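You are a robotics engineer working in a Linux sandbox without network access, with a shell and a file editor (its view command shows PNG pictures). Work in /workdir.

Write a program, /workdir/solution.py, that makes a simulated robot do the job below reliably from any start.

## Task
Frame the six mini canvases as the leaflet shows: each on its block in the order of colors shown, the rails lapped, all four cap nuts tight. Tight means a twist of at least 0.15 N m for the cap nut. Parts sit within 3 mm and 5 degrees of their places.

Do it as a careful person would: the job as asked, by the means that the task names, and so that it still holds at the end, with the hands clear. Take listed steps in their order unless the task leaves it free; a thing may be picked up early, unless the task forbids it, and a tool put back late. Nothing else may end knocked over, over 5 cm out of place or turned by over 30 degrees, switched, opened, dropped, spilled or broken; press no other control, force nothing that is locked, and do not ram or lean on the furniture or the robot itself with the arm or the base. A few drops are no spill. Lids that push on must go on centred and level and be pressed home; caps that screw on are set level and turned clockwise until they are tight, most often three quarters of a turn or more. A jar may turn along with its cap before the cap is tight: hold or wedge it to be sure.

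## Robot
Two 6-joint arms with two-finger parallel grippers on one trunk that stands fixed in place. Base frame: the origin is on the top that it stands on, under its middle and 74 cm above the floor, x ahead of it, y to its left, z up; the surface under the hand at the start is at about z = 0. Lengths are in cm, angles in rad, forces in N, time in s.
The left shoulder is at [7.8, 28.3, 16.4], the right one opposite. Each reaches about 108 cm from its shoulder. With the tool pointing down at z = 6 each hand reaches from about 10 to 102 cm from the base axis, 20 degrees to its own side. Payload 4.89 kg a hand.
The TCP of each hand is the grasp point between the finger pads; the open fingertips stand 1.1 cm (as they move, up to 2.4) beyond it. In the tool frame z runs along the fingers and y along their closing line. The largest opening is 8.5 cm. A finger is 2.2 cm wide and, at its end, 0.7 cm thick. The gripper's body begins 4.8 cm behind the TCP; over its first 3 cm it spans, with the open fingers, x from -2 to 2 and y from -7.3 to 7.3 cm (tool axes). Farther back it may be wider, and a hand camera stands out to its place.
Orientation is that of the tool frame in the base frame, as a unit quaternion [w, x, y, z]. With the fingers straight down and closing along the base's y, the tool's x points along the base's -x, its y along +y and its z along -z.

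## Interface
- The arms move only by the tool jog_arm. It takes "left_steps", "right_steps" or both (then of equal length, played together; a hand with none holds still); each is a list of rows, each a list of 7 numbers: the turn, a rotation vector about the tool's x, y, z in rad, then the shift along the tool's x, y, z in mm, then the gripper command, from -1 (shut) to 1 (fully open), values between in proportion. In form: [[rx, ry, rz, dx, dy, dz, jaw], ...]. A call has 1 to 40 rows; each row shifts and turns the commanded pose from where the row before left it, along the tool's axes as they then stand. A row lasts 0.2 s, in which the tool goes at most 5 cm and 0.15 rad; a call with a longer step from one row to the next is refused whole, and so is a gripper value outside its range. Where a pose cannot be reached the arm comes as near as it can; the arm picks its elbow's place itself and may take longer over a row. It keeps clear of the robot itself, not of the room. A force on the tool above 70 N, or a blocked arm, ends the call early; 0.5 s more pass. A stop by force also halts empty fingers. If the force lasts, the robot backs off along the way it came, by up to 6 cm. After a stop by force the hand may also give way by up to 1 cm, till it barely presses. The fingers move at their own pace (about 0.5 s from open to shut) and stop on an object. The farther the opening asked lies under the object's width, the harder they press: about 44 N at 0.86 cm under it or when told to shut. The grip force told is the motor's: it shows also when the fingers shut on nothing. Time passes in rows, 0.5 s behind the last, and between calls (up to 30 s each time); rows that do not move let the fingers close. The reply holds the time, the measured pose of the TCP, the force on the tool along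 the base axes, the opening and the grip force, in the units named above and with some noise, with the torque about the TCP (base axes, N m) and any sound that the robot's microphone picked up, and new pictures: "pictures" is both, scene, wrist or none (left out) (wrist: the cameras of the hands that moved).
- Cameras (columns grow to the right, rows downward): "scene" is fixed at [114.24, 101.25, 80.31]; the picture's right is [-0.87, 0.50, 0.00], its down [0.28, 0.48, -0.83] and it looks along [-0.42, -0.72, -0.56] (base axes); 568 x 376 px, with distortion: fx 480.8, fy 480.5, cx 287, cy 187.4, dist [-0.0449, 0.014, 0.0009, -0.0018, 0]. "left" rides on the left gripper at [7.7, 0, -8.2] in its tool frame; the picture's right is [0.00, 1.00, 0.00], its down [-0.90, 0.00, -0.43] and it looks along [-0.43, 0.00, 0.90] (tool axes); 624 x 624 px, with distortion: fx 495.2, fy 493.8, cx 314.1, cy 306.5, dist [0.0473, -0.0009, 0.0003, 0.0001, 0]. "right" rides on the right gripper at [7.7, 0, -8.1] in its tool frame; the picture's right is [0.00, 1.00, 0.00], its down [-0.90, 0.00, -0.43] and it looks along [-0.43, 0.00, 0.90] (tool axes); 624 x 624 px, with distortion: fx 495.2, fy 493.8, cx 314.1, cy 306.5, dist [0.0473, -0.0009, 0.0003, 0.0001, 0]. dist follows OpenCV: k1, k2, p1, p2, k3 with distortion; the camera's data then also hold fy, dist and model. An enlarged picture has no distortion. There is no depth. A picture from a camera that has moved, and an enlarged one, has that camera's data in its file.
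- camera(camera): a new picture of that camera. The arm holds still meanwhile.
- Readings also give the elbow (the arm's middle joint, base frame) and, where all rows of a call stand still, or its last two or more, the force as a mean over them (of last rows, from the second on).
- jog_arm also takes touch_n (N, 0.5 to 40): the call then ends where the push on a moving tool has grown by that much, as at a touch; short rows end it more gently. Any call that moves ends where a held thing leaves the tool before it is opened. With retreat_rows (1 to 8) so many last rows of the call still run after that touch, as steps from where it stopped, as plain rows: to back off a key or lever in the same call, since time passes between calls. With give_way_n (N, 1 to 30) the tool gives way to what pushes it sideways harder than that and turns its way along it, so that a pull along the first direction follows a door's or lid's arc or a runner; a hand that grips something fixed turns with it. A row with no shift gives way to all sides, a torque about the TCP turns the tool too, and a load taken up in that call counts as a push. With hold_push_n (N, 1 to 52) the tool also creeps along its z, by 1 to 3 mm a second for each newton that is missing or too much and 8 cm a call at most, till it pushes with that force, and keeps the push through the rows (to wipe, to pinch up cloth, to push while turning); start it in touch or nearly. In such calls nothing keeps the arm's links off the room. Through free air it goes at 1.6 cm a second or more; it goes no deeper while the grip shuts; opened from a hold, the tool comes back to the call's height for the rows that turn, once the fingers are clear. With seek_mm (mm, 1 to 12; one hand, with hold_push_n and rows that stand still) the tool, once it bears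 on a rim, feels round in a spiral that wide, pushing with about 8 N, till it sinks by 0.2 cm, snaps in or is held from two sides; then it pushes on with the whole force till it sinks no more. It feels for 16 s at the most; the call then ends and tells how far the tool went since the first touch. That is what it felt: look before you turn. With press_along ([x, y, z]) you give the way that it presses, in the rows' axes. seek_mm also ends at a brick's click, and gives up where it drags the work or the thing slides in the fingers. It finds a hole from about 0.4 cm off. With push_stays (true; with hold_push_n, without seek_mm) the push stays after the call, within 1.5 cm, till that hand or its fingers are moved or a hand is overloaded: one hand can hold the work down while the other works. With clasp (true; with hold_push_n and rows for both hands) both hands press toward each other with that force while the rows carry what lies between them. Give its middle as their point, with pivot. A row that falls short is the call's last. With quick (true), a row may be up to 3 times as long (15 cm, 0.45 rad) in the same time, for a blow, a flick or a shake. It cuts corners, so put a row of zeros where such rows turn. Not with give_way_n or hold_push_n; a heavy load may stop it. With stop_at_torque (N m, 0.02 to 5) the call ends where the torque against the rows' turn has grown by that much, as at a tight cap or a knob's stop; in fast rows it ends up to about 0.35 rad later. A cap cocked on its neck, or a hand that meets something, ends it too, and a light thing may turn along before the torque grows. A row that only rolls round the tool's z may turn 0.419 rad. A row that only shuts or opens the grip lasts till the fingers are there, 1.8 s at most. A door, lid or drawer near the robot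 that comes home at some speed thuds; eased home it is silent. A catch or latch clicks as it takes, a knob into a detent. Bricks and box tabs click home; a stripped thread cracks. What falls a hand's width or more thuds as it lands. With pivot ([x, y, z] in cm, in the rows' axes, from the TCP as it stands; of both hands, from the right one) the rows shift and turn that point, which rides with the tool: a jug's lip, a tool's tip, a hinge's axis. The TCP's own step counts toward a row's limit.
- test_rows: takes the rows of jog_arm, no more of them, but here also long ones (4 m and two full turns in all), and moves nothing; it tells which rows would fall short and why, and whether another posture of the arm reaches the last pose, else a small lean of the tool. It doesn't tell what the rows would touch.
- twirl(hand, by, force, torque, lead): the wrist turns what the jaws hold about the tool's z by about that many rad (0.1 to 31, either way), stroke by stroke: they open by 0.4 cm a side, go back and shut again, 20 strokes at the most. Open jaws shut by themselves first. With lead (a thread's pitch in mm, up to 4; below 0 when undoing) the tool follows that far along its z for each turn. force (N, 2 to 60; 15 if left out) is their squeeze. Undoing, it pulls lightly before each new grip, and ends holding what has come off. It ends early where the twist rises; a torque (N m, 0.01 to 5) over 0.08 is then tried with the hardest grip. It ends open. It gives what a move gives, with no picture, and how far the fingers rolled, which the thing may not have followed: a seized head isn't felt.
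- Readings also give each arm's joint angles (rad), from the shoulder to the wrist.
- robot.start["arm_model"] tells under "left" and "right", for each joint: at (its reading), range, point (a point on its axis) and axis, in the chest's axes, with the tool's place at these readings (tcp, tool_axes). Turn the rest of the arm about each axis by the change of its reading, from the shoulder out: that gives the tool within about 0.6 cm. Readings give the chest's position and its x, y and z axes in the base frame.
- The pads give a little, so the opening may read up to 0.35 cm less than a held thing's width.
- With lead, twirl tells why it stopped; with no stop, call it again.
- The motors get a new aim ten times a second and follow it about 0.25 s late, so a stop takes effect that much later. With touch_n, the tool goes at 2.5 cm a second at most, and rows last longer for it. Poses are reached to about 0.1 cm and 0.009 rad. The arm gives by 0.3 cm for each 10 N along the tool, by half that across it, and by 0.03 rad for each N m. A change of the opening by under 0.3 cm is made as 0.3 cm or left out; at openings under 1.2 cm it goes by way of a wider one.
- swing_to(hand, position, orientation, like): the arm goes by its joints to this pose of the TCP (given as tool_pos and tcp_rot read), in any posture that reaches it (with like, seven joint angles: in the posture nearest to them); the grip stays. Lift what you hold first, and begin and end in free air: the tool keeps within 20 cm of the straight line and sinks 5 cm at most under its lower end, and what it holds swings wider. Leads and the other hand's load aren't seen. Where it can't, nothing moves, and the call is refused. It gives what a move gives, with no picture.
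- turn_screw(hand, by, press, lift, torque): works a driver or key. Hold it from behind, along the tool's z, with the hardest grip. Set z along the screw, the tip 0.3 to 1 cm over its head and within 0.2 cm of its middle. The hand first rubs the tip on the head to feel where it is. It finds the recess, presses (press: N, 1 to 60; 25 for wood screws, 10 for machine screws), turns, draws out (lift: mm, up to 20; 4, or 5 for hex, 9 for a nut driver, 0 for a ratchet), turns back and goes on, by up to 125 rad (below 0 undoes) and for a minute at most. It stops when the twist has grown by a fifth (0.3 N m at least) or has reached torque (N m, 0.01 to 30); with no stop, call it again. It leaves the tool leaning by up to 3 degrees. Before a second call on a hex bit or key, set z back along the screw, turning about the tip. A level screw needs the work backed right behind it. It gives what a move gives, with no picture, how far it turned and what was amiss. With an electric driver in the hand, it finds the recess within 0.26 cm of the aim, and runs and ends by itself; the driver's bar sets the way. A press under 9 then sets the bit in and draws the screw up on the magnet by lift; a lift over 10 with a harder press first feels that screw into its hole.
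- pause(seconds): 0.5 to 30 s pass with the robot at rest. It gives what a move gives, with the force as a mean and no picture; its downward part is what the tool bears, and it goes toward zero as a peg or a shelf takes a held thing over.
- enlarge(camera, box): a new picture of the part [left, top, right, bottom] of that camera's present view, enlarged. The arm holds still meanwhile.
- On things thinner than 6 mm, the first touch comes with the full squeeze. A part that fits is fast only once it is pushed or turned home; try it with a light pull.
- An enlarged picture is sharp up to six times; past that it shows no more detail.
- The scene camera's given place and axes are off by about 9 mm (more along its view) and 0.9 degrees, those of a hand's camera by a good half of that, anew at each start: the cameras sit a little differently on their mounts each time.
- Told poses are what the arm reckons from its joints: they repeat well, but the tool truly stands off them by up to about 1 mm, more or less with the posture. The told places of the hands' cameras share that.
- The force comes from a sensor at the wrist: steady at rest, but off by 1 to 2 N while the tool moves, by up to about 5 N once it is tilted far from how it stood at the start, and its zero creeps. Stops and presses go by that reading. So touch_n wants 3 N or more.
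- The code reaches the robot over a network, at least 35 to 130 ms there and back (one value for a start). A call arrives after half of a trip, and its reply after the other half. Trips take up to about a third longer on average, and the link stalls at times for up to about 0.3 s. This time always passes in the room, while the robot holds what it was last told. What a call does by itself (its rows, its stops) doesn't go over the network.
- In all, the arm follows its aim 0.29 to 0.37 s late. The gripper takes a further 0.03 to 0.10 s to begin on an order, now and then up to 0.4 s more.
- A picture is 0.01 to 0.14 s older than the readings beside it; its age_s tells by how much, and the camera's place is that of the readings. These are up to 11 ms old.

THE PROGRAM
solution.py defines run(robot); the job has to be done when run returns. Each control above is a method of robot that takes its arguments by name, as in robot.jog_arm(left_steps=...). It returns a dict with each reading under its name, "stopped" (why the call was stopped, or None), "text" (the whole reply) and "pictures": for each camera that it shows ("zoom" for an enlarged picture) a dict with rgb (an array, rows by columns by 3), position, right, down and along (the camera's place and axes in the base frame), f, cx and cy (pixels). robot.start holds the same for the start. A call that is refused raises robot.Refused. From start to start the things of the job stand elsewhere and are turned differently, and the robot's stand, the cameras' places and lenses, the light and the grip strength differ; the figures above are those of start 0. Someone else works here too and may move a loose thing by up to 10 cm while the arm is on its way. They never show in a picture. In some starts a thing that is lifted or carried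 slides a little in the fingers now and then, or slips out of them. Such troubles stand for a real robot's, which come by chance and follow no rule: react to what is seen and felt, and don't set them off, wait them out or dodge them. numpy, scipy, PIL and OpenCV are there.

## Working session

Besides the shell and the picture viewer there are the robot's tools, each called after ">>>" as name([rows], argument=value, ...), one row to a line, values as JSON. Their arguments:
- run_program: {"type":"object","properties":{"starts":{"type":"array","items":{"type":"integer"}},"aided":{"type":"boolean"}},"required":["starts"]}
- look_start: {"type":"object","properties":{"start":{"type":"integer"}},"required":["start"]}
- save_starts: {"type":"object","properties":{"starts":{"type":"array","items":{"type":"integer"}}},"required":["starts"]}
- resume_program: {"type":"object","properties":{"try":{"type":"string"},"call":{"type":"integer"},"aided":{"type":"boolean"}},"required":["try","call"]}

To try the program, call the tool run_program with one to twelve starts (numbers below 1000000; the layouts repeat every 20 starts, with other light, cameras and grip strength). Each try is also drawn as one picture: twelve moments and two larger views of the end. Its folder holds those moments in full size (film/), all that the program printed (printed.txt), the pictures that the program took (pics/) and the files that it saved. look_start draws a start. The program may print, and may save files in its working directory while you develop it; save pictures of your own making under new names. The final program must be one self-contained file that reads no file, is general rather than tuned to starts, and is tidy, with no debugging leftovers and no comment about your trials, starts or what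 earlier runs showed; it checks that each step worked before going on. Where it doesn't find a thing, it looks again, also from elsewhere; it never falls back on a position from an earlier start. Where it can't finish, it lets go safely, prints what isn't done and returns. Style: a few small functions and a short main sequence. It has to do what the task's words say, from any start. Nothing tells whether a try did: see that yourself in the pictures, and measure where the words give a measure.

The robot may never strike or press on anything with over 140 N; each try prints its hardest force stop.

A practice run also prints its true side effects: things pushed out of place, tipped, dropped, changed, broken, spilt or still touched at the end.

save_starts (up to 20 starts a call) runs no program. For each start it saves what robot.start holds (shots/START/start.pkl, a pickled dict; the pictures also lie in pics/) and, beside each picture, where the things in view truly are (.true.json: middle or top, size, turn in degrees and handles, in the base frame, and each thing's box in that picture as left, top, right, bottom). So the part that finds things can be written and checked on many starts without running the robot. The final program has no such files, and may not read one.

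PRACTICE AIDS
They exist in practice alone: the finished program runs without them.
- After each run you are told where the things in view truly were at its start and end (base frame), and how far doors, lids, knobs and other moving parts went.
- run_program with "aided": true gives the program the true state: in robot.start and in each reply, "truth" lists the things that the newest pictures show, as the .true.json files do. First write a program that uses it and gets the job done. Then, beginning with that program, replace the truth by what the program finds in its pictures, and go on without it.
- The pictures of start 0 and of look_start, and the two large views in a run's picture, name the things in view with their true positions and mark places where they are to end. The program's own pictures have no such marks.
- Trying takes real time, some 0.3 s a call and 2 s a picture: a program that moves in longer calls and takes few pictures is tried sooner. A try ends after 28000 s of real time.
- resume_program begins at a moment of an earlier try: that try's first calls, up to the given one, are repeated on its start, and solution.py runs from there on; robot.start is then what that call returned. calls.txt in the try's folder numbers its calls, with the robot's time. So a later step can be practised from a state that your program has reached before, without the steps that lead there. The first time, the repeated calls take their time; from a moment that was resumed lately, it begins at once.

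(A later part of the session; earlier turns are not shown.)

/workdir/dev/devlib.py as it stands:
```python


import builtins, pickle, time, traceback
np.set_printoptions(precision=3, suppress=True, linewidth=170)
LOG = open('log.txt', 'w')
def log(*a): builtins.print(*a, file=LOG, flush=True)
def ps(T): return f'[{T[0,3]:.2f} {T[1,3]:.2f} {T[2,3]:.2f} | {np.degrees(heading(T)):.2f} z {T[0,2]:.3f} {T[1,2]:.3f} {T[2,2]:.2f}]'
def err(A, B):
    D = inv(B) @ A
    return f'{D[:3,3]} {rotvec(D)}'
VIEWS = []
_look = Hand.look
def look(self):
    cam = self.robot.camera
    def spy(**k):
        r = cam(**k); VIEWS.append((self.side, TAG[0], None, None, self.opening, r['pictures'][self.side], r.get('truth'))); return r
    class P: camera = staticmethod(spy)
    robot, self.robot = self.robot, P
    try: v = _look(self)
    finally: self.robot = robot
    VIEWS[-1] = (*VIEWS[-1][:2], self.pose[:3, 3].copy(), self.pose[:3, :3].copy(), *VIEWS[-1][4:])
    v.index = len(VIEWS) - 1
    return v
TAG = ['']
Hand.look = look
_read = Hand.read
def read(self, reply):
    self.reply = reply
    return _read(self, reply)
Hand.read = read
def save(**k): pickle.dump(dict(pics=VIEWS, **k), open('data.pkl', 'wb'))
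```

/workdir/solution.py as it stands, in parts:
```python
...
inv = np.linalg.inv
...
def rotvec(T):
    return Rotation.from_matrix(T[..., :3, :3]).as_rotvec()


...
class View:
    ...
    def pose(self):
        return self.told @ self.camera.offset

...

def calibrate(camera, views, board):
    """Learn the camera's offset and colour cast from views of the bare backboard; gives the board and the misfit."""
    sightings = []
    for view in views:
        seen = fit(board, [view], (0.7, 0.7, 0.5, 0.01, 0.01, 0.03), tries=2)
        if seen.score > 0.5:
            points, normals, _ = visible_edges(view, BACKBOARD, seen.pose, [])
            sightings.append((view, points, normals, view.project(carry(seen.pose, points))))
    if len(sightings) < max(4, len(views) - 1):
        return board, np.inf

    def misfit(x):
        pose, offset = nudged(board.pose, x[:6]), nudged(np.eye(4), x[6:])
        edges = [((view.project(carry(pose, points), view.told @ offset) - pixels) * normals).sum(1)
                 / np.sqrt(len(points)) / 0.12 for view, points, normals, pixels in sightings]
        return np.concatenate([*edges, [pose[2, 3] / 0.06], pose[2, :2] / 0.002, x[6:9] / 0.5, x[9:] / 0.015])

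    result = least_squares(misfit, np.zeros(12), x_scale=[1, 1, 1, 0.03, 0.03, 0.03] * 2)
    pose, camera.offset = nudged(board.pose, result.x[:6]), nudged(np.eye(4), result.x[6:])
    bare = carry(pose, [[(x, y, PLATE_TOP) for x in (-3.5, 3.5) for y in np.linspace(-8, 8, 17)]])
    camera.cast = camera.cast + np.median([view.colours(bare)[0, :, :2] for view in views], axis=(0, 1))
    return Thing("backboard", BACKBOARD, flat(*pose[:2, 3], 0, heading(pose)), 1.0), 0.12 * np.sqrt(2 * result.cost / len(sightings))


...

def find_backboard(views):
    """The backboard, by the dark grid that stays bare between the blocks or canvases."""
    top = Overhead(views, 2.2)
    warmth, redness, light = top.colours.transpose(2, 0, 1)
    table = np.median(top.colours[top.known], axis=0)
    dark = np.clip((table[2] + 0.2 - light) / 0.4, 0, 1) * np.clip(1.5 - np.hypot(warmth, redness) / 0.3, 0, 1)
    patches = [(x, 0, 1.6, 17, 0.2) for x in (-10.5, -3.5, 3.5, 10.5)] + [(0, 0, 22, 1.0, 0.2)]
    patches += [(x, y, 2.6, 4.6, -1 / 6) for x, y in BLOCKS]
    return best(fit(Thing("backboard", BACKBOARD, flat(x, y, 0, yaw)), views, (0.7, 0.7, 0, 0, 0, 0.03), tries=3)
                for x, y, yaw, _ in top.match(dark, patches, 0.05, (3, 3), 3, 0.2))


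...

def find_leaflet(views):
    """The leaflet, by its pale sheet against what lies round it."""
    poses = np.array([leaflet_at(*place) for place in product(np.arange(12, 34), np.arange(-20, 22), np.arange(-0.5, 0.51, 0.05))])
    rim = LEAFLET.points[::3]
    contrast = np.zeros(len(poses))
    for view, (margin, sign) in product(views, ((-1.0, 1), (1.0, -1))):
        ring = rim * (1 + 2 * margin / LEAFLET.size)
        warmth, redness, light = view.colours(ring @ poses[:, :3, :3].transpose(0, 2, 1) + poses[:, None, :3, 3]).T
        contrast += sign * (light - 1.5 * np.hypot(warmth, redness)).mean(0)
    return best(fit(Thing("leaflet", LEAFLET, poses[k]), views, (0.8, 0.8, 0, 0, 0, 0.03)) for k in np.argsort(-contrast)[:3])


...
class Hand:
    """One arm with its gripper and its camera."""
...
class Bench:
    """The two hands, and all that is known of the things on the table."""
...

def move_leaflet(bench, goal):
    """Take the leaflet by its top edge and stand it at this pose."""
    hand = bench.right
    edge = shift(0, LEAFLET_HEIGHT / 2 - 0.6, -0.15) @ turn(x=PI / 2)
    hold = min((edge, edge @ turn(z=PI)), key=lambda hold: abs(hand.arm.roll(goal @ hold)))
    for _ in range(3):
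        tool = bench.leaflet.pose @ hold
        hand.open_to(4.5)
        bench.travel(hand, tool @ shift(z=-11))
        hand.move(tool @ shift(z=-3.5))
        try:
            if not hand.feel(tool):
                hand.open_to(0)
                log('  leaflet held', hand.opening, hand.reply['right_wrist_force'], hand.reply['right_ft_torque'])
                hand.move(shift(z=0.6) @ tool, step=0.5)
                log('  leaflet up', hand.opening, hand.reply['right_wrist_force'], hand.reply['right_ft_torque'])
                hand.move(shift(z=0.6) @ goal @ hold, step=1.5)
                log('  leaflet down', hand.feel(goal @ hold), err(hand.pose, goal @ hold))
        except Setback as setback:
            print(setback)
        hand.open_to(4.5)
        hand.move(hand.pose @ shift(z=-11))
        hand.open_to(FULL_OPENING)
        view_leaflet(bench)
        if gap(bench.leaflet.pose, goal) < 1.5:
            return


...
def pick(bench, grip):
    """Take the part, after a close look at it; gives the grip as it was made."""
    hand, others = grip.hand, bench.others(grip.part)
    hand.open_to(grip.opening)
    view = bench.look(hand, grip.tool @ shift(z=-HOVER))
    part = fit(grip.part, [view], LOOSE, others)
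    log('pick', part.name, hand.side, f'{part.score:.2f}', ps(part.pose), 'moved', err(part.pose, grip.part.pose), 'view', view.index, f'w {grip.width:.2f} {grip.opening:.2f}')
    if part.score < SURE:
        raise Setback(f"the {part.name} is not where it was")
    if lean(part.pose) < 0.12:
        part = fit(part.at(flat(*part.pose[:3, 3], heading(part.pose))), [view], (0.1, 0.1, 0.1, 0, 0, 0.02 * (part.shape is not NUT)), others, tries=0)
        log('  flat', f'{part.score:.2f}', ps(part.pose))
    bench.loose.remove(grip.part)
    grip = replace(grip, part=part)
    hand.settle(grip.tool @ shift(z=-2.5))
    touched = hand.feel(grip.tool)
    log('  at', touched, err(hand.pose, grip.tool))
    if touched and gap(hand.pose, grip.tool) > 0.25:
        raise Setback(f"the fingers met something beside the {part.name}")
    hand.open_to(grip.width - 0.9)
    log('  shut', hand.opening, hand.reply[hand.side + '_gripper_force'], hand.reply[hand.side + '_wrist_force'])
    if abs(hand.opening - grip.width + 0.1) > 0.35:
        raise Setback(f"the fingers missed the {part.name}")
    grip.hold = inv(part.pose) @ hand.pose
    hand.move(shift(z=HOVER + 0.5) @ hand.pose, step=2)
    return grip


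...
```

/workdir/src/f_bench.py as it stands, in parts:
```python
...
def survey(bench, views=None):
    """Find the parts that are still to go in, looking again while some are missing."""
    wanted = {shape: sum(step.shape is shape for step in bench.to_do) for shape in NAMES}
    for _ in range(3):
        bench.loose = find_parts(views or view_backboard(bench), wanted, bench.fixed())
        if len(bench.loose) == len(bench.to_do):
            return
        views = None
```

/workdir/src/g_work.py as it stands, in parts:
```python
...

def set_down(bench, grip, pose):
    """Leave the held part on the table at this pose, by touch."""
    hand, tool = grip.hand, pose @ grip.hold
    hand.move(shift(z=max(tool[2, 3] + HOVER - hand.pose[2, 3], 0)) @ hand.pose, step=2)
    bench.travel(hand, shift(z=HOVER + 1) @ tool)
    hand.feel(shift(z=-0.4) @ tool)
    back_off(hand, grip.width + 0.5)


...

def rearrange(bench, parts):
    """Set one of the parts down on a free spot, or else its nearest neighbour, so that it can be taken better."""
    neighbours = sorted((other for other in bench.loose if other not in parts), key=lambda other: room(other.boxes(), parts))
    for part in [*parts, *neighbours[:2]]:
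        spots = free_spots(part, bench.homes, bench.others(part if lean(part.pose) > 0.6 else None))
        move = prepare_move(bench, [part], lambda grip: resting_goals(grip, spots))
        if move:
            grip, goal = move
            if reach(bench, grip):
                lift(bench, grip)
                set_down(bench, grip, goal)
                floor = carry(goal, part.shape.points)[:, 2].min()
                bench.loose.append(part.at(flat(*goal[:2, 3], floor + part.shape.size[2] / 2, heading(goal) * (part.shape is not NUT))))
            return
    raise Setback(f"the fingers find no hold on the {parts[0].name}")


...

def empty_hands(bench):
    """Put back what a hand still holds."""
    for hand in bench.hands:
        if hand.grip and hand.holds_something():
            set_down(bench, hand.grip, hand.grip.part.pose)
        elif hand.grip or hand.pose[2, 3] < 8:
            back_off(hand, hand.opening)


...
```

View /workdir/start0/pics/000_scene.png

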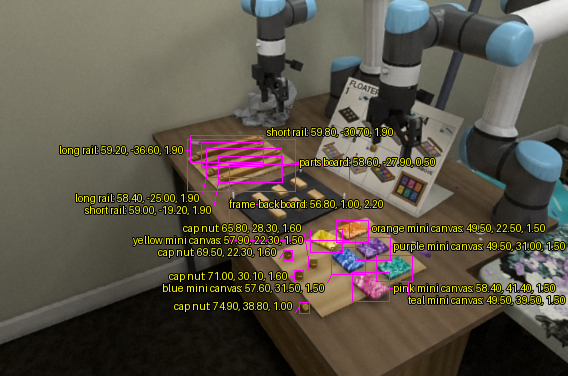

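```bash
cd /workdir && cat dev/data.py dev/mont.py; cat dev/e3.py; ls runs | tail -30 | tr '\n' ' '; ls runs/016*; cat runs/016*/printed.txt | head -40; df -h /workdir | tail -1; du -sh runs
```

```text
import pickle
def data(s): return pickle.load(open(f'/workdir/runs/00{6 if s < 10 else 7}_start{s}/data.pkl', 'rb'))
def pics(d, hand, tag): return [p for p in d['pics'] if p[0] == hand and p[1].startswith(tag)]
def truth(d):
    T = {}
    for L in [d['truth']] + [p[6] for p in d['pics']]:
        for t in L: T[(t['name'], tuple(t['centre']))] = t
    return list(T.values())
import json, glob
def shot(s): return pickle.load(open(f'/workdir/shots/{s}/start.pkl', 'rb'))
def shot_truth(s):
    T = {}
    for f in sorted(glob.glob(f'/workdir/shots/{s}/**/*.true.json', recursive=True)):
        L = json.load(open(f)); L = L if isinstance(L, list) else L.get('things', L)
        for t in L: T[(t['name'], tuple(t['centre']))] = t
    return list(T.values())
import sys, cv2, numpy as np, glob
def mont(files, out='dev/v.png', cols=3, size=None):
    ims = [cv2.imread(f) if isinstance(f, str) else f for f in files]
    if size: ims = [cv2.resize(i, (size, int(size * i.shape[0] / i.shape[1])), interpolation=cv2.INTER_AREA if size < i.shape[1] else cv2.INTER_CUBIC) for i in ims]
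    H = max(i.shape[0] for i in ims); W = max(i.shape[1] for i in ims)
    rows = (len(ims) + cols - 1) // cols
    M = np.zeros((H * rows, W * cols, 3), np.uint8)
    for k, i in enumerate(ims):
        y, x = k // cols * H, k % cols * W
        M[y:y + i.shape[0], x:x + i.shape[1]] = i
        if isinstance(files[k], str): cv2.putText(M, files[k].split('/')[-1], (x + 3, y + 14), 0, 0.45, (0, 255, 255), 1)
    cv2.imwrite(out, M)
if __name__ == '__main__':
    mont(sys.argv[3:], cols=int(sys.argv[1]), size=int(sys.argv[2]) or None)

def run(robot):
    try: main(robot)
    except Exception: log(traceback.format_exc())
    save()
def main(robot):
    b = Bench(robot); L, R = b.left, b.right
    R.camera.offset = nudged(np.eye(4), np.array([0.166,-0.285,-0.649,0.004,0.005,-0.01])); L.camera.offset = nudged(np.eye(4), np.array([0.044,-0.151,-1.445,-0.003,0.004,0.006]))
    b.leaflet = Thing('leaflet', LEAFLET, leaflet_pose(23.3, -1.9, 87))
    b.board = Thing('backboard', BACKBOARD, flat(54.74, 0.03, 0, np.radians(-172.9)))
    b.seated = [Thing('c', CANVAS, flat(*p, CANVAS_SEAT, PI / 2)) for p in BLOCKS] + [Thing('l', LONG_RAIL, flat(0, s * STUD_Y, 2.4, 0)) for s in (1, -1)] + [Thing('s', SHORT_RAIL, flat(s * STUD_X, 0, 2.4, PI / 2)) for s in (1, -1)]
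    b.loose = [Thing('nut', NUT, flat(*c, 1.6)) for c in ([63.7, 24.2], [66.6, 19.6], [61.9, 19.2], [62.0, 41.4])]
    TAG[0] = 'work'
    for k, (x, y) in enumerate(STUDS):
        seat = flat(x, y, 4.1); part = b.loose[0]
        grip, goal = best_move(grips(part, b.hands, b.others(part), b.leaflet), lambda g: seat_goals(g, b.board.pose @ seat), b.fixed(), b.leaflet)
        seat = inv(b.board.pose) @ goal; h = grip.hand
        grip = pick(b, grip)
        tool = lower(b, grip, seat)
        h.look()
        for j in range(4):
            h.read(robot.twirl(hand=h.side, by=(20, 31, 6, 12)[k], force=15, torque=0.22, lead=1.0))
            log('  twirl', err(h.pose, tool), {k: v for k, v in h.reply.items() if (k not in robot.start or k in ('time', 'stopped', h.side + '_gripper_width', h.side + '_ft_torque', h.side + '_wrist_force')) and k != 'truth'}, h.reply[h.side + '_joint angles'][-1])
            if j == 0: log(h.reply['text'][:300].replace('\n', ' ; '))
            h.look()
            if h.reply['stopped']: break
        let_go(grip); check(b, grip, seat)
    b.park(L); b.park(R)
007_start18 007_start19 008_start1 009_start1 010_start14 011_start14 012_start14 013_start14 014_start14 015_start34 016_start34 017_start24 017_start38 018_start20 018_start21 018_start22 018_start23 018_start25 018_start26 018_start27 018_start28 018_start29 019_start30 019_start31 019_start32 019_start33 019_start35 019_start36 019_start37 019_start39 calls.txt
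data.pkl
film
film.png
log.txt
pics
printed.txt
solution.py
/dev/vda        252G  3.5G   78G   5% /
2.0G	runs
```

```bash
cd /workdir && cat > dev/full.py <<'EOF'


DEPTH = [0]
CLOCK = [0.0]
def brief(x):
    if isinstance(x, Thing): return f'<{x.name} {ps(x.pose)} {x.score:.2f}>'
    if isinstance(x, Grip): return f'<grip {x.hand.side} c{x.cost:.1f} o{x.opening:.1f} {brief(x.part)} hold {ps(x.hold)}>'
    if isinstance(x, Hand): return x.side
    if isinstance(x, View): return f'v{x.index}'
    if isinstance(x, np.ndarray): return ps(x) if x.shape == (4, 4) else ''
    if isinstance(x, (list, tuple)): return '(' + ' '.join(filter(None, map(brief, x[:16]))) + ')'
    if isinstance(x, (float, np.floating)): return f'{x:.2f}'
    if isinstance(x, (bool, np.bool_, int, str)) or x is None: return str(x)
    return ''
FITS = []
QUIET = [0]
def spy(owner, name, args=slice(None), quiet=False, enter=False):
    f = owner[name] if isinstance(owner, dict) else getattr(owner, name)
    def g(*a, **k):
        show = not QUIET[0]
        if enter and show: log('  ' * DEPTH[0] + f'{CLOCK[0]:.0f}s > {name}', brief(a[args]))
        DEPTH[0] += 1; QUIET[0] += quiet
        try: r = f(*a, **k)
        finally: DEPTH[0] -= 1; QUIET[0] -= quiet
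        if show and not (enter and r is None): log('  ' * DEPTH[0] + name, '' if enter else brief(a[args]), '=', brief(r))
        if show and name in ('fit', 'locate'): FITS.append((name, r.name, r.pose, r.score, [v.index for v in a[1]]))
        return r
    if isinstance(owner, dict): owner[name] = g
    else: setattr(owner, name, g)
G = globals()
spy(G, 'fit', slice(0, 2)); spy(G, 'locate', slice(0, 2), quiet=True)
for n in ('find_backboard', 'find_leaflet', 'find_parts', 'calibrate'): spy(G, n, slice(0, 0), quiet=True)
spy(G, 'best_move', slice(0, 0))
for n in ('install', 'move_leaflet', 'survey', 'rearrange', 'set_down', 'lift', 'lower', 'tighten', 'check', 'tidy_up', 'empty_hands'):
    spy(G, n, slice(1, 2) if n in ('install', 'move_leaflet') else slice(0, 0), enter=True)
_read2 = Hand.read
def read(self, reply):
    CLOCK[0] = reply['time']
    if reply['stopped']: log('  ' * DEPTH[0] + 'STOP', self.side, reply['stopped'], reply[self.side + '_wrist_force'], reply[self.side + '_ft_torque'])
    if reply.get('sound') or 'sound' in reply.get('text', ''): log('  ' * DEPTH[0] + 'SOUND', [l for l in reply['text'].split('\n') if 'sound' in l])
    return _read2(self, reply)
Hand.read = read
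_feel, _settle, _open, _twirl = Hand.feel, Hand.settle, Hand.open_to, Hand.twirl
def feel(self, target, force=4.0):
    r = _feel(self, target, force); log('  ' * DEPTH[0] + 'feel', r, ps(self.pose), 'off', (self.pose - target)[:3, 3], 'F', self.reply[self.side + '_wrist_force'], 'w', self.opening); return r
def settle(self, target, *a):
    t = CLOCK[0]; _settle(self, target, *a); log('  ' * DEPTH[0] + f'settle {CLOCK[0] - t:.0f}s', (self.pose - target)[:3, 3], rotvec(inv(target) @ self.pose))
def open_to(self, w):
    _open(self, w)
    if w < 8: log('  ' * DEPTH[0] + f'open {w:.2f} -> {self.opening:.2f} F', self.reply[self.side + '_gripper_force'])
def twirl(self, **k):
    z = self.pose[2, 3]; r = _twirl(self, **k)
    log('  ' * DEPTH[0] + 'twirl', f'dz {self.pose[2, 3] - z:.2f}', ps(self.pose), 'w', self.opening, {k: v for k, v in self.reply.items() if k not in self.robot.start and k != 'truth'}, self.reply['text'][:160].replace('\n', ' ; ')); return r
Hand.feel, Hand.settle, Hand.open_to, Hand.twirl = feel, settle, open_to, twirl
def print(*a):
    builtins.print(*a); log('!!!', *a)
BENCH = []
_init = Bench.__init__
def init(self, robot): _init(self, robot); BENCH.append(self)
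Bench.__init__ = init
_run = run
def run(robot):
    t0 = time.process_time()
    try: _run(robot)
    except Exception:
        log(traceback.format_exc()); builtins.print(traceback.format_exc()[-600:])
    b = BENCH[-1]
    log(f'END {CLOCK[0]:.0f}s cpu {time.process_time() - t0:.0f}s views {len(VIEWS)} to do {len(b.to_do)} board', brief(b.board))
    save(fits=FITS, cams={h.side: (h.camera.offset, h.camera.cast) for h in b.hands}, board=b.board and b.board.pose)
EOF
cat > dev/full.sh <<'EOF'
#!/bin/bash
cd /workdir && cat src/[a-z]_*.py dev/devlib.py dev/full.py "$@" > solution.py && python3 -c "import ast;ast.parse(open('/workdir/solution.py').read())" && wc -l solution.py
EOF
chmod +x dev/full.sh; dev/full.sh
```

```text
1507 solution.py
```

>>> run_program(starts=[34])

```text
start 34: the program ran to its end; ended at 1348 s after 685 calls; force stops 0; side effects: none; picture: runs/020_start34/film.png
truly, at the start (base frame, cm): frame backboard middle [54.7, -0.1, 2.2], turned -173.0 degrees; long rail middle [55.3, -37.4, 1.9], turned 176.0 degrees; short rail middle [56.8, -31.7, 1.9], turned 176.0 degrees; long rail middle [56.2, -25.8, 1.9], turned 176.0 degrees; short rail middle [57.6, -20.1, 1.9], turned 176.0 degrees; purple mini canvas middle [44.5, 31.0, 1.5], turned 90.0 degrees; pink mini canvas middle [55.5, 39.5, 1.5], turned 90.0 degrees; orange mini canvas middle [44.5, 22.5, 1.5], turned 90.0 degrees; yellow mini canvas middle [55.6, 25.3, 1.5], turned 88.0 degrees; teal mini canvas middle [44.5, 39.5, 1.5], turned 90.0 degrees; blue mini canvas middle [64.7, 34.8, 1.5], turned 70.0 degrees; cap nut middle [63.7, 24.2, 1.6], turned -33.0 degrees; cap nut middle [66.6, 19.6, 1.6], turned 149.0 degrees; cap nut middle [61.9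, 19.2, 1.6], turned 104.0 degrees; cap nut middle [62.0, 41.4, 1.6], turned 105.0 degrees; parts board middle [56.0, -28.7, 0.5], turned 86.0 degrees
truly, at the end (base frame, cm): frame backboard middle [54.5, 0.0, 2.2], turned -173.0 degrees; long rail middle [55.7, -10.2, 2.4], turned -174.0 degrees; short rail middle [67.1, 1.4, 2.4], turned -84.0 degrees; long rail middle [53.4, 10.2, 2.4], turned -174.0 degrees; short rail middle [42.0, -1.4, 2.4], turned -84.0 degrees; purple mini canvas middle [47.1, 3.3, 2.6], turned 6.0 degrees; pink mini canvas middle [54.1, 4.1, 2.6], turned 7.0 degrees; orange mini canvas middle [61.0, 4.9, 2.6], turned 6.0 degrees; yellow mini canvas middle [48.1, -4.9, 2.6], turned 7.0 degrees; teal mini canvas middle [55.0, -4.2, 2.6], turned 6.0 degrees; blue mini canvas middle [62.0, -3.4, 2.6], turned 7.0 degrees; cap nut middle [40.8, 8.7, 4.1], turned -65.0 degrees; cap nut middle [66.6, 19.6, 1.6], turned 149.0 degrees; cap nut middle [61.7, 19.1, 1.6], turned 100.0 degrees; cap nut middle [43.2, -11.6, 4.1], turned 25.0 degrees; paint-stained t-shirt middle [29.0, -53.5, 5.4], its own corners (two of the hem, then the upper outer ends) [[26.9, -62.9, 0.2], [27.3, -59.2, 0.1], [36.8, -63.4, 2.1], [30.6, -63.0, 0.2]], the middle of its top edge [28.9, -48.6, 9.9], 12% lying open
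At the cap nut 2: the cap nut 2 does not sit right.
At the cap nut 2: the cap nut does not go in.
At the cap nut 2: the cap nut does not go in.
At the cap nut 2: the cap nut does not go in.
At the cap nut 2: the cap nut does not go in.
At the cap nut 2: the cap nut does not go in.
Stopped: the cap nut 2 could not be put in. Not done: cap nut 2, cap nut 3, cap nut 4.
```

```bash
cd /workdir && wc runs/020_start34/log.txt && head -75 runs/020_start34/log.txt | cut -c1-220
```

```text
  435  8403 45365 runs/020_start34/log.txt
find_leaflet () = <leaflet [24.91 -1.19 13.42 | 86.20 z 0.864 -0.057 0.50] 0.96>
find_backboard () = <backboard [55.37 -0.47 0.00 | 6.51 z 0.000 0.000 1.00] 0.53>
calibrate () = (<backboard [54.78 -0.10 0.00 | 6.96 z 0.000 0.000 1.00] 1.00> 0.17)
calibrate () = (<backboard [54.75 0.04 0.00 | 7.11 z 0.000 0.000 1.00] 1.00> 0.23)
find_leaflet () = <leaflet [25.37 -2.01 13.42 | 86.73 z 0.865 -0.049 0.50] 0.96>
90s > survey ()
  find_parts () = (<short rail [56.86 -31.70 1.87 | 175.86 z 0.000 0.000 1.00] 0.79> <long rail [55.43 -37.41 1.87 | 175.86 z -0.000 -0.000 1.00] 0.84> <long rail [56.26 -25.83 1.88 | 175.84 z 0.000 0.000 1.00] 0.84> <sh
90s > install (<canvas on block 1 [7.00 4.20 2.57 | 90.00 z 0.000 0.000 1.00] 0.00>)
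  best_move () = (<grip left c0.5 o6.1 <canvas [44.54 22.58 1.46 | -179.90 z 0.000 -0.000 1.00] 0.83> hold [0.00 -0.00 1.81 | -0.00 z -0.000 0.000 -1.00]> [61.18 5.07 2.57 | 97.11 z 0.000 0.000 1.00])
  open 6.10 -> 6.12 F 0.0
  locate (<canvas [44.54 22.58 1.46 | -179.90 z 0.000 -0.000 1.00] 0.83> (v25 v26)) = <canvas [44.57 22.56 1.42 | 179.89 z 0.000 -0.000 1.00] 0.89>
  settle 4s [-0.028  0.015  0.021] [0.006 0.002 0.   ]
  feel False [44.58 22.56 3.19 | 179.77 z 0.002 0.004 -1.00] off [ 0.012 -0.005 -0.039] F [0.0, -0.2, 0.4] w 6.12
  132s > lift ()
    open 4.10 -> 5.00 F 40.3
  136s > lower ()
    fit (<canvas [61.82 0.11 7.02 | 97.02 z -0.003 -0.002 1.00] 0.00> (v27)) = <canvas [61.86 0.24 7.15 | 97.08 z -0.002 -0.007 1.00] 0.96>
    fit (<backboard [54.75 0.04 0.00 | 7.11 z 0.000 0.000 1.00] 1.00> (v27)) = <backboard [54.77 0.00 0.00 | 7.09 z -0.000 0.000 1.00] 0.90>
    settle 6s [ 0.035  0.004 -0.003] [ 0.006 -0.001  0.   ]
    STOP left stopped in row 5 (left hand): the force on the tool changed by as much as was asked; the commanded pose now lies on the row's line, as far along as the tool got [0.3, -0.7, 1.2] [0.09, -0.03, -0.02]
    feel True [61.18 4.89 4.32 | 96.90 z -0.001 -0.010 -1.00] off [-0.01  -0.01   0.497] F [0.3, -0.7, 1.2] w 5.0
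  lower  = [61.20 5.04 2.57 | 97.09 z -0.000 0.000 1.00]
  open 5.50 -> 5.47 F 0.0
  151s > check ()
    fit (<backboard [54.77 0.00 0.00 | 7.09 z -0.000 0.000 1.00] 0.90> (v28 v29)) = <backboard [54.76 0.02 0.00 | 7.06 z -0.000 0.000 1.00] 0.93>
    locate (<canvas on block 1 [61.19 5.05 2.57 | 97.06 z -0.000 0.000 1.00] 0.00> (v28 v29)) = <canvas on block 1 [61.22 5.03 2.65 | 97.11 z -0.000 0.000 1.00] 0.95>
154s > install (<canvas on block 2 [0.00 4.20 2.57 | 90.00 z 0.000 0.000 1.00] 0.00>)
  best_move () = (<grip left c0.6 o6.1 <canvas [55.51 39.61 1.45 | 0.19 z -0.000 0.000 1.00] 0.79> hold [-0.00 0.00 1.81 | 180.00 z 0.000 0.000 -1.00]> [54.25 4.19 2.57 | -82.94 z -0.000 0.000 1.00])
  open 6.10 -> 6.08 F 0.1
  locate (<canvas [55.51 39.61 1.45 | 0.19 z -0.000 0.000 1.00] 0.79> (v30 v31)) = <canvas [55.52 39.59 1.49 | 0.11 z -0.000 -0.000 1.00] 0.87>
  settle 7s [-0.025 -0.014 -0.027] [-0.     0.004 -0.   ]
  feel False [55.50 39.62 3.33 | -179.89 z -0.004 -0.000 -1.00] off [-0.015  0.026  0.033] F [-0.4, -0.7, 0.3] w 6.08
  169s > lift ()
    open 4.10 -> 5.00 F 33.3
  172s > lower ()
    fit (<canvas [54.89 -0.84 7.21 | -82.87 z -0.003 0.003 1.00] 0.00> (v32)) = <canvas [54.95 -0.71 7.30 | -82.93 z 0.002 0.003 1.00] 0.94>
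    fit (<backboard [54.76 0.02 0.00 | 7.06 z -0.000 0.000 1.00] 0.93> (v32)) = <backboard [54.76 0.03 0.00 | 7.14 z 0.000 -0.000 1.00] 0.90>
    settle 6s [-0.001  0.048  0.042] [-0.    -0.003 -0.002]
    STOP left stopped in row 5 (left hand): the force on the tool changed by as much as was asked; the commanded pose now lies on the row's line, as far along as the tool got [0.1, 0.2, 0.5] [0.02, 0.06, -0.02]
    feel True [54.26 4.10 4.44 | 97.22 z 0.002 -0.007 -1.00] off [ 0.07  -0.02   0.492] F [0.1, 0.2, 0.5] w 5.0
  lower  = [54.24 4.19 2.57 | -82.86 z 0.000 -0.000 1.00]
  open 5.50 -> 5.53 F 0.0
  188s > check ()
    fit (<backboard [54.76 0.03 0.00 | 7.14 z 0.000 -0.000 1.00] 0.90> (v33 v34)) = <backboard [54.75 0.02 -0.00 | 7.12 z -0.000 -0.000 1.00] 0.93>
    locate (<canvas on block 2 [54.23 4.19 2.57 | 97.12 z -0.000 -0.000 1.00] 0.00> (v33 v34)) = <canvas on block 2 [54.31 4.13 2.61 | 97.30 z -0.000 -0.000 1.00] 0.93>
190s > install (<canvas on block 3 [-7.00 4.20 2.57 | 90.00 z 0.000 0.000 1.00] 0.00>)
  best_move () = (<grip left c0.4 o6.1 <canvas [44.51 31.06 1.53 | -0.05 z -0.000 -0.000 1.00] 0.86> hold [-0.00 0.00 1.81 | 180.00 z 0.000 0.000 -1.00]> [47.28 3.32 2.57 | -82.88 z -0.000 -0.000 1.00])
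  open 6.10 -> 6.12 F 0.0
  locate (<canvas [44.51 31.06 1.53 | -0.05 z -0.000 -0.000 1.00] 0.86> (v35 v36)) = <canvas [44.54 31.09 1.47 | -0.03 z -0.000 -0.000 1.00] 0.87>
  settle 2s [0.033 0.025 0.003] [ 0.002 -0.004 -0.004]
  feel False [44.49 31.10 3.25 | 179.66 z -0.004 0.004 -1.00] off [-0.047  0.015 -0.027] F [0.3, -0.2, -0.1] w 6.12
  201s > lift ()
    open 4.10 -> 5.00 F 33.1
  203s > lower ()
    fit (<canvas [48.08 -1.71 7.31 | -82.71 z -0.001 0.006 1.00] 0.00> (v37)) = <canvas [48.15 -1.57 7.38 | -82.83 z -0.002 0.001 1.00] 0.96>
    fit (<backboard [54.75 0.02 -0.00 | 7.12 z -0.000 -0.000 1.00] 0.93> (v37)) = <backboard [54.76 0.06 -0.00 | 7.13 z -0.000 -0.000 1.00] 0.91>
    settle 3s [-0.006  0.027 -0.011] [ 0.005  0.003 -0.005]
    STOP left stopped in row 5 (left hand): the force on the tool changed by as much as was asked; the commanded pose now lies on the row's line, as far along as the tool got [-0.2, -0.4, 1.0] [0.06, -0.02, -0.01]
    feel True [47.25 3.29 4.36 | 97.22 z -0.003 0.003 -1.00] off [ 0.02  -0.01   0.459] F [-0.2, -0.4, 1.0] w 5.0
  lower  = [47.29 3.36 2.57 | -82.87 z -0.000 -0.000 1.00]
  open 5.50 -> 5.53 F 0.0
  216s > check ()
    fit (<backboard [54.76 0.06 -0.00 | 7.13 z -0.000 -0.000 1.00] 0.91> (v38 v39)) = <backboard [54.75 0.03 -0.00 | 7.08 z -0.000 -0.000 1.00] 0.90>
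    locate (<canvas on block 3 [47.29 3.33 2.57 | 97.08 z -0.000 -0.000 1.00] 0.00> (v38 v39)) = <canvas on block 3 [47.27 3.33 2.64 | 97.40 z -0.000 -0.000 1.00] 0.92>
218s > install (<canvas on block 4 [7.00 -4.20 2.57 | 90.00 z 0.000 0.000 1.00] 0.00>)
  best_move () = (<grip left c0.7 o6.1 <canvas [64.73 34.92 1.45 | 160.62 z 0.000 0.000 1.00] 0.87> hold [0.00 -0.00 1.81 | -0.00 z -0.000 0.000 -1.00]> [62.22 -3.28 2.57 | 97.08 z -0.000 -0.000 1.00])
  open 6.10 -> 6.12 F 0.0
  locate (<canvas [64.73 34.92 1.45 | 160.62 z 0.000 0.000 1.00] 0.87> (v40 v41)) = <canvas [64.75 34.91 1.45 | 160.72 z 0.000 -0.000 1.00] 0.87>
  settle 7s [-0.02   0.073  0.017] [0.005 0.003 0.001]
  feel False [64.77 34.88 3.25 | 160.77 z 0.006 -0.001 -1.00] off [ 0.02  -0.027 -0.013] F [0.4, -0.2, 0.0] w 6.12
  233s > lift ()
    open 4.10 -> 5.00 F 32.8
  236s > lower ()
    fit (<canvas [62.69 -8.28 7.04 | 96.69 z -0.003 -0.002 1.00] 0.00> (v42)) = <canvas [62.74 -8.14 7.16 | 97.05 z 0.002 -0.007 1.00] 0.96>
    fit (<backboard [54.75 0.03 -0.00 | 7.08 z -0.000 -0.000 1.00] 0.90> (v42)) = <backboard [54.77 0.03 -0.00 | 7.14 z -0.000 -0.000 1.00] 0.91>
```

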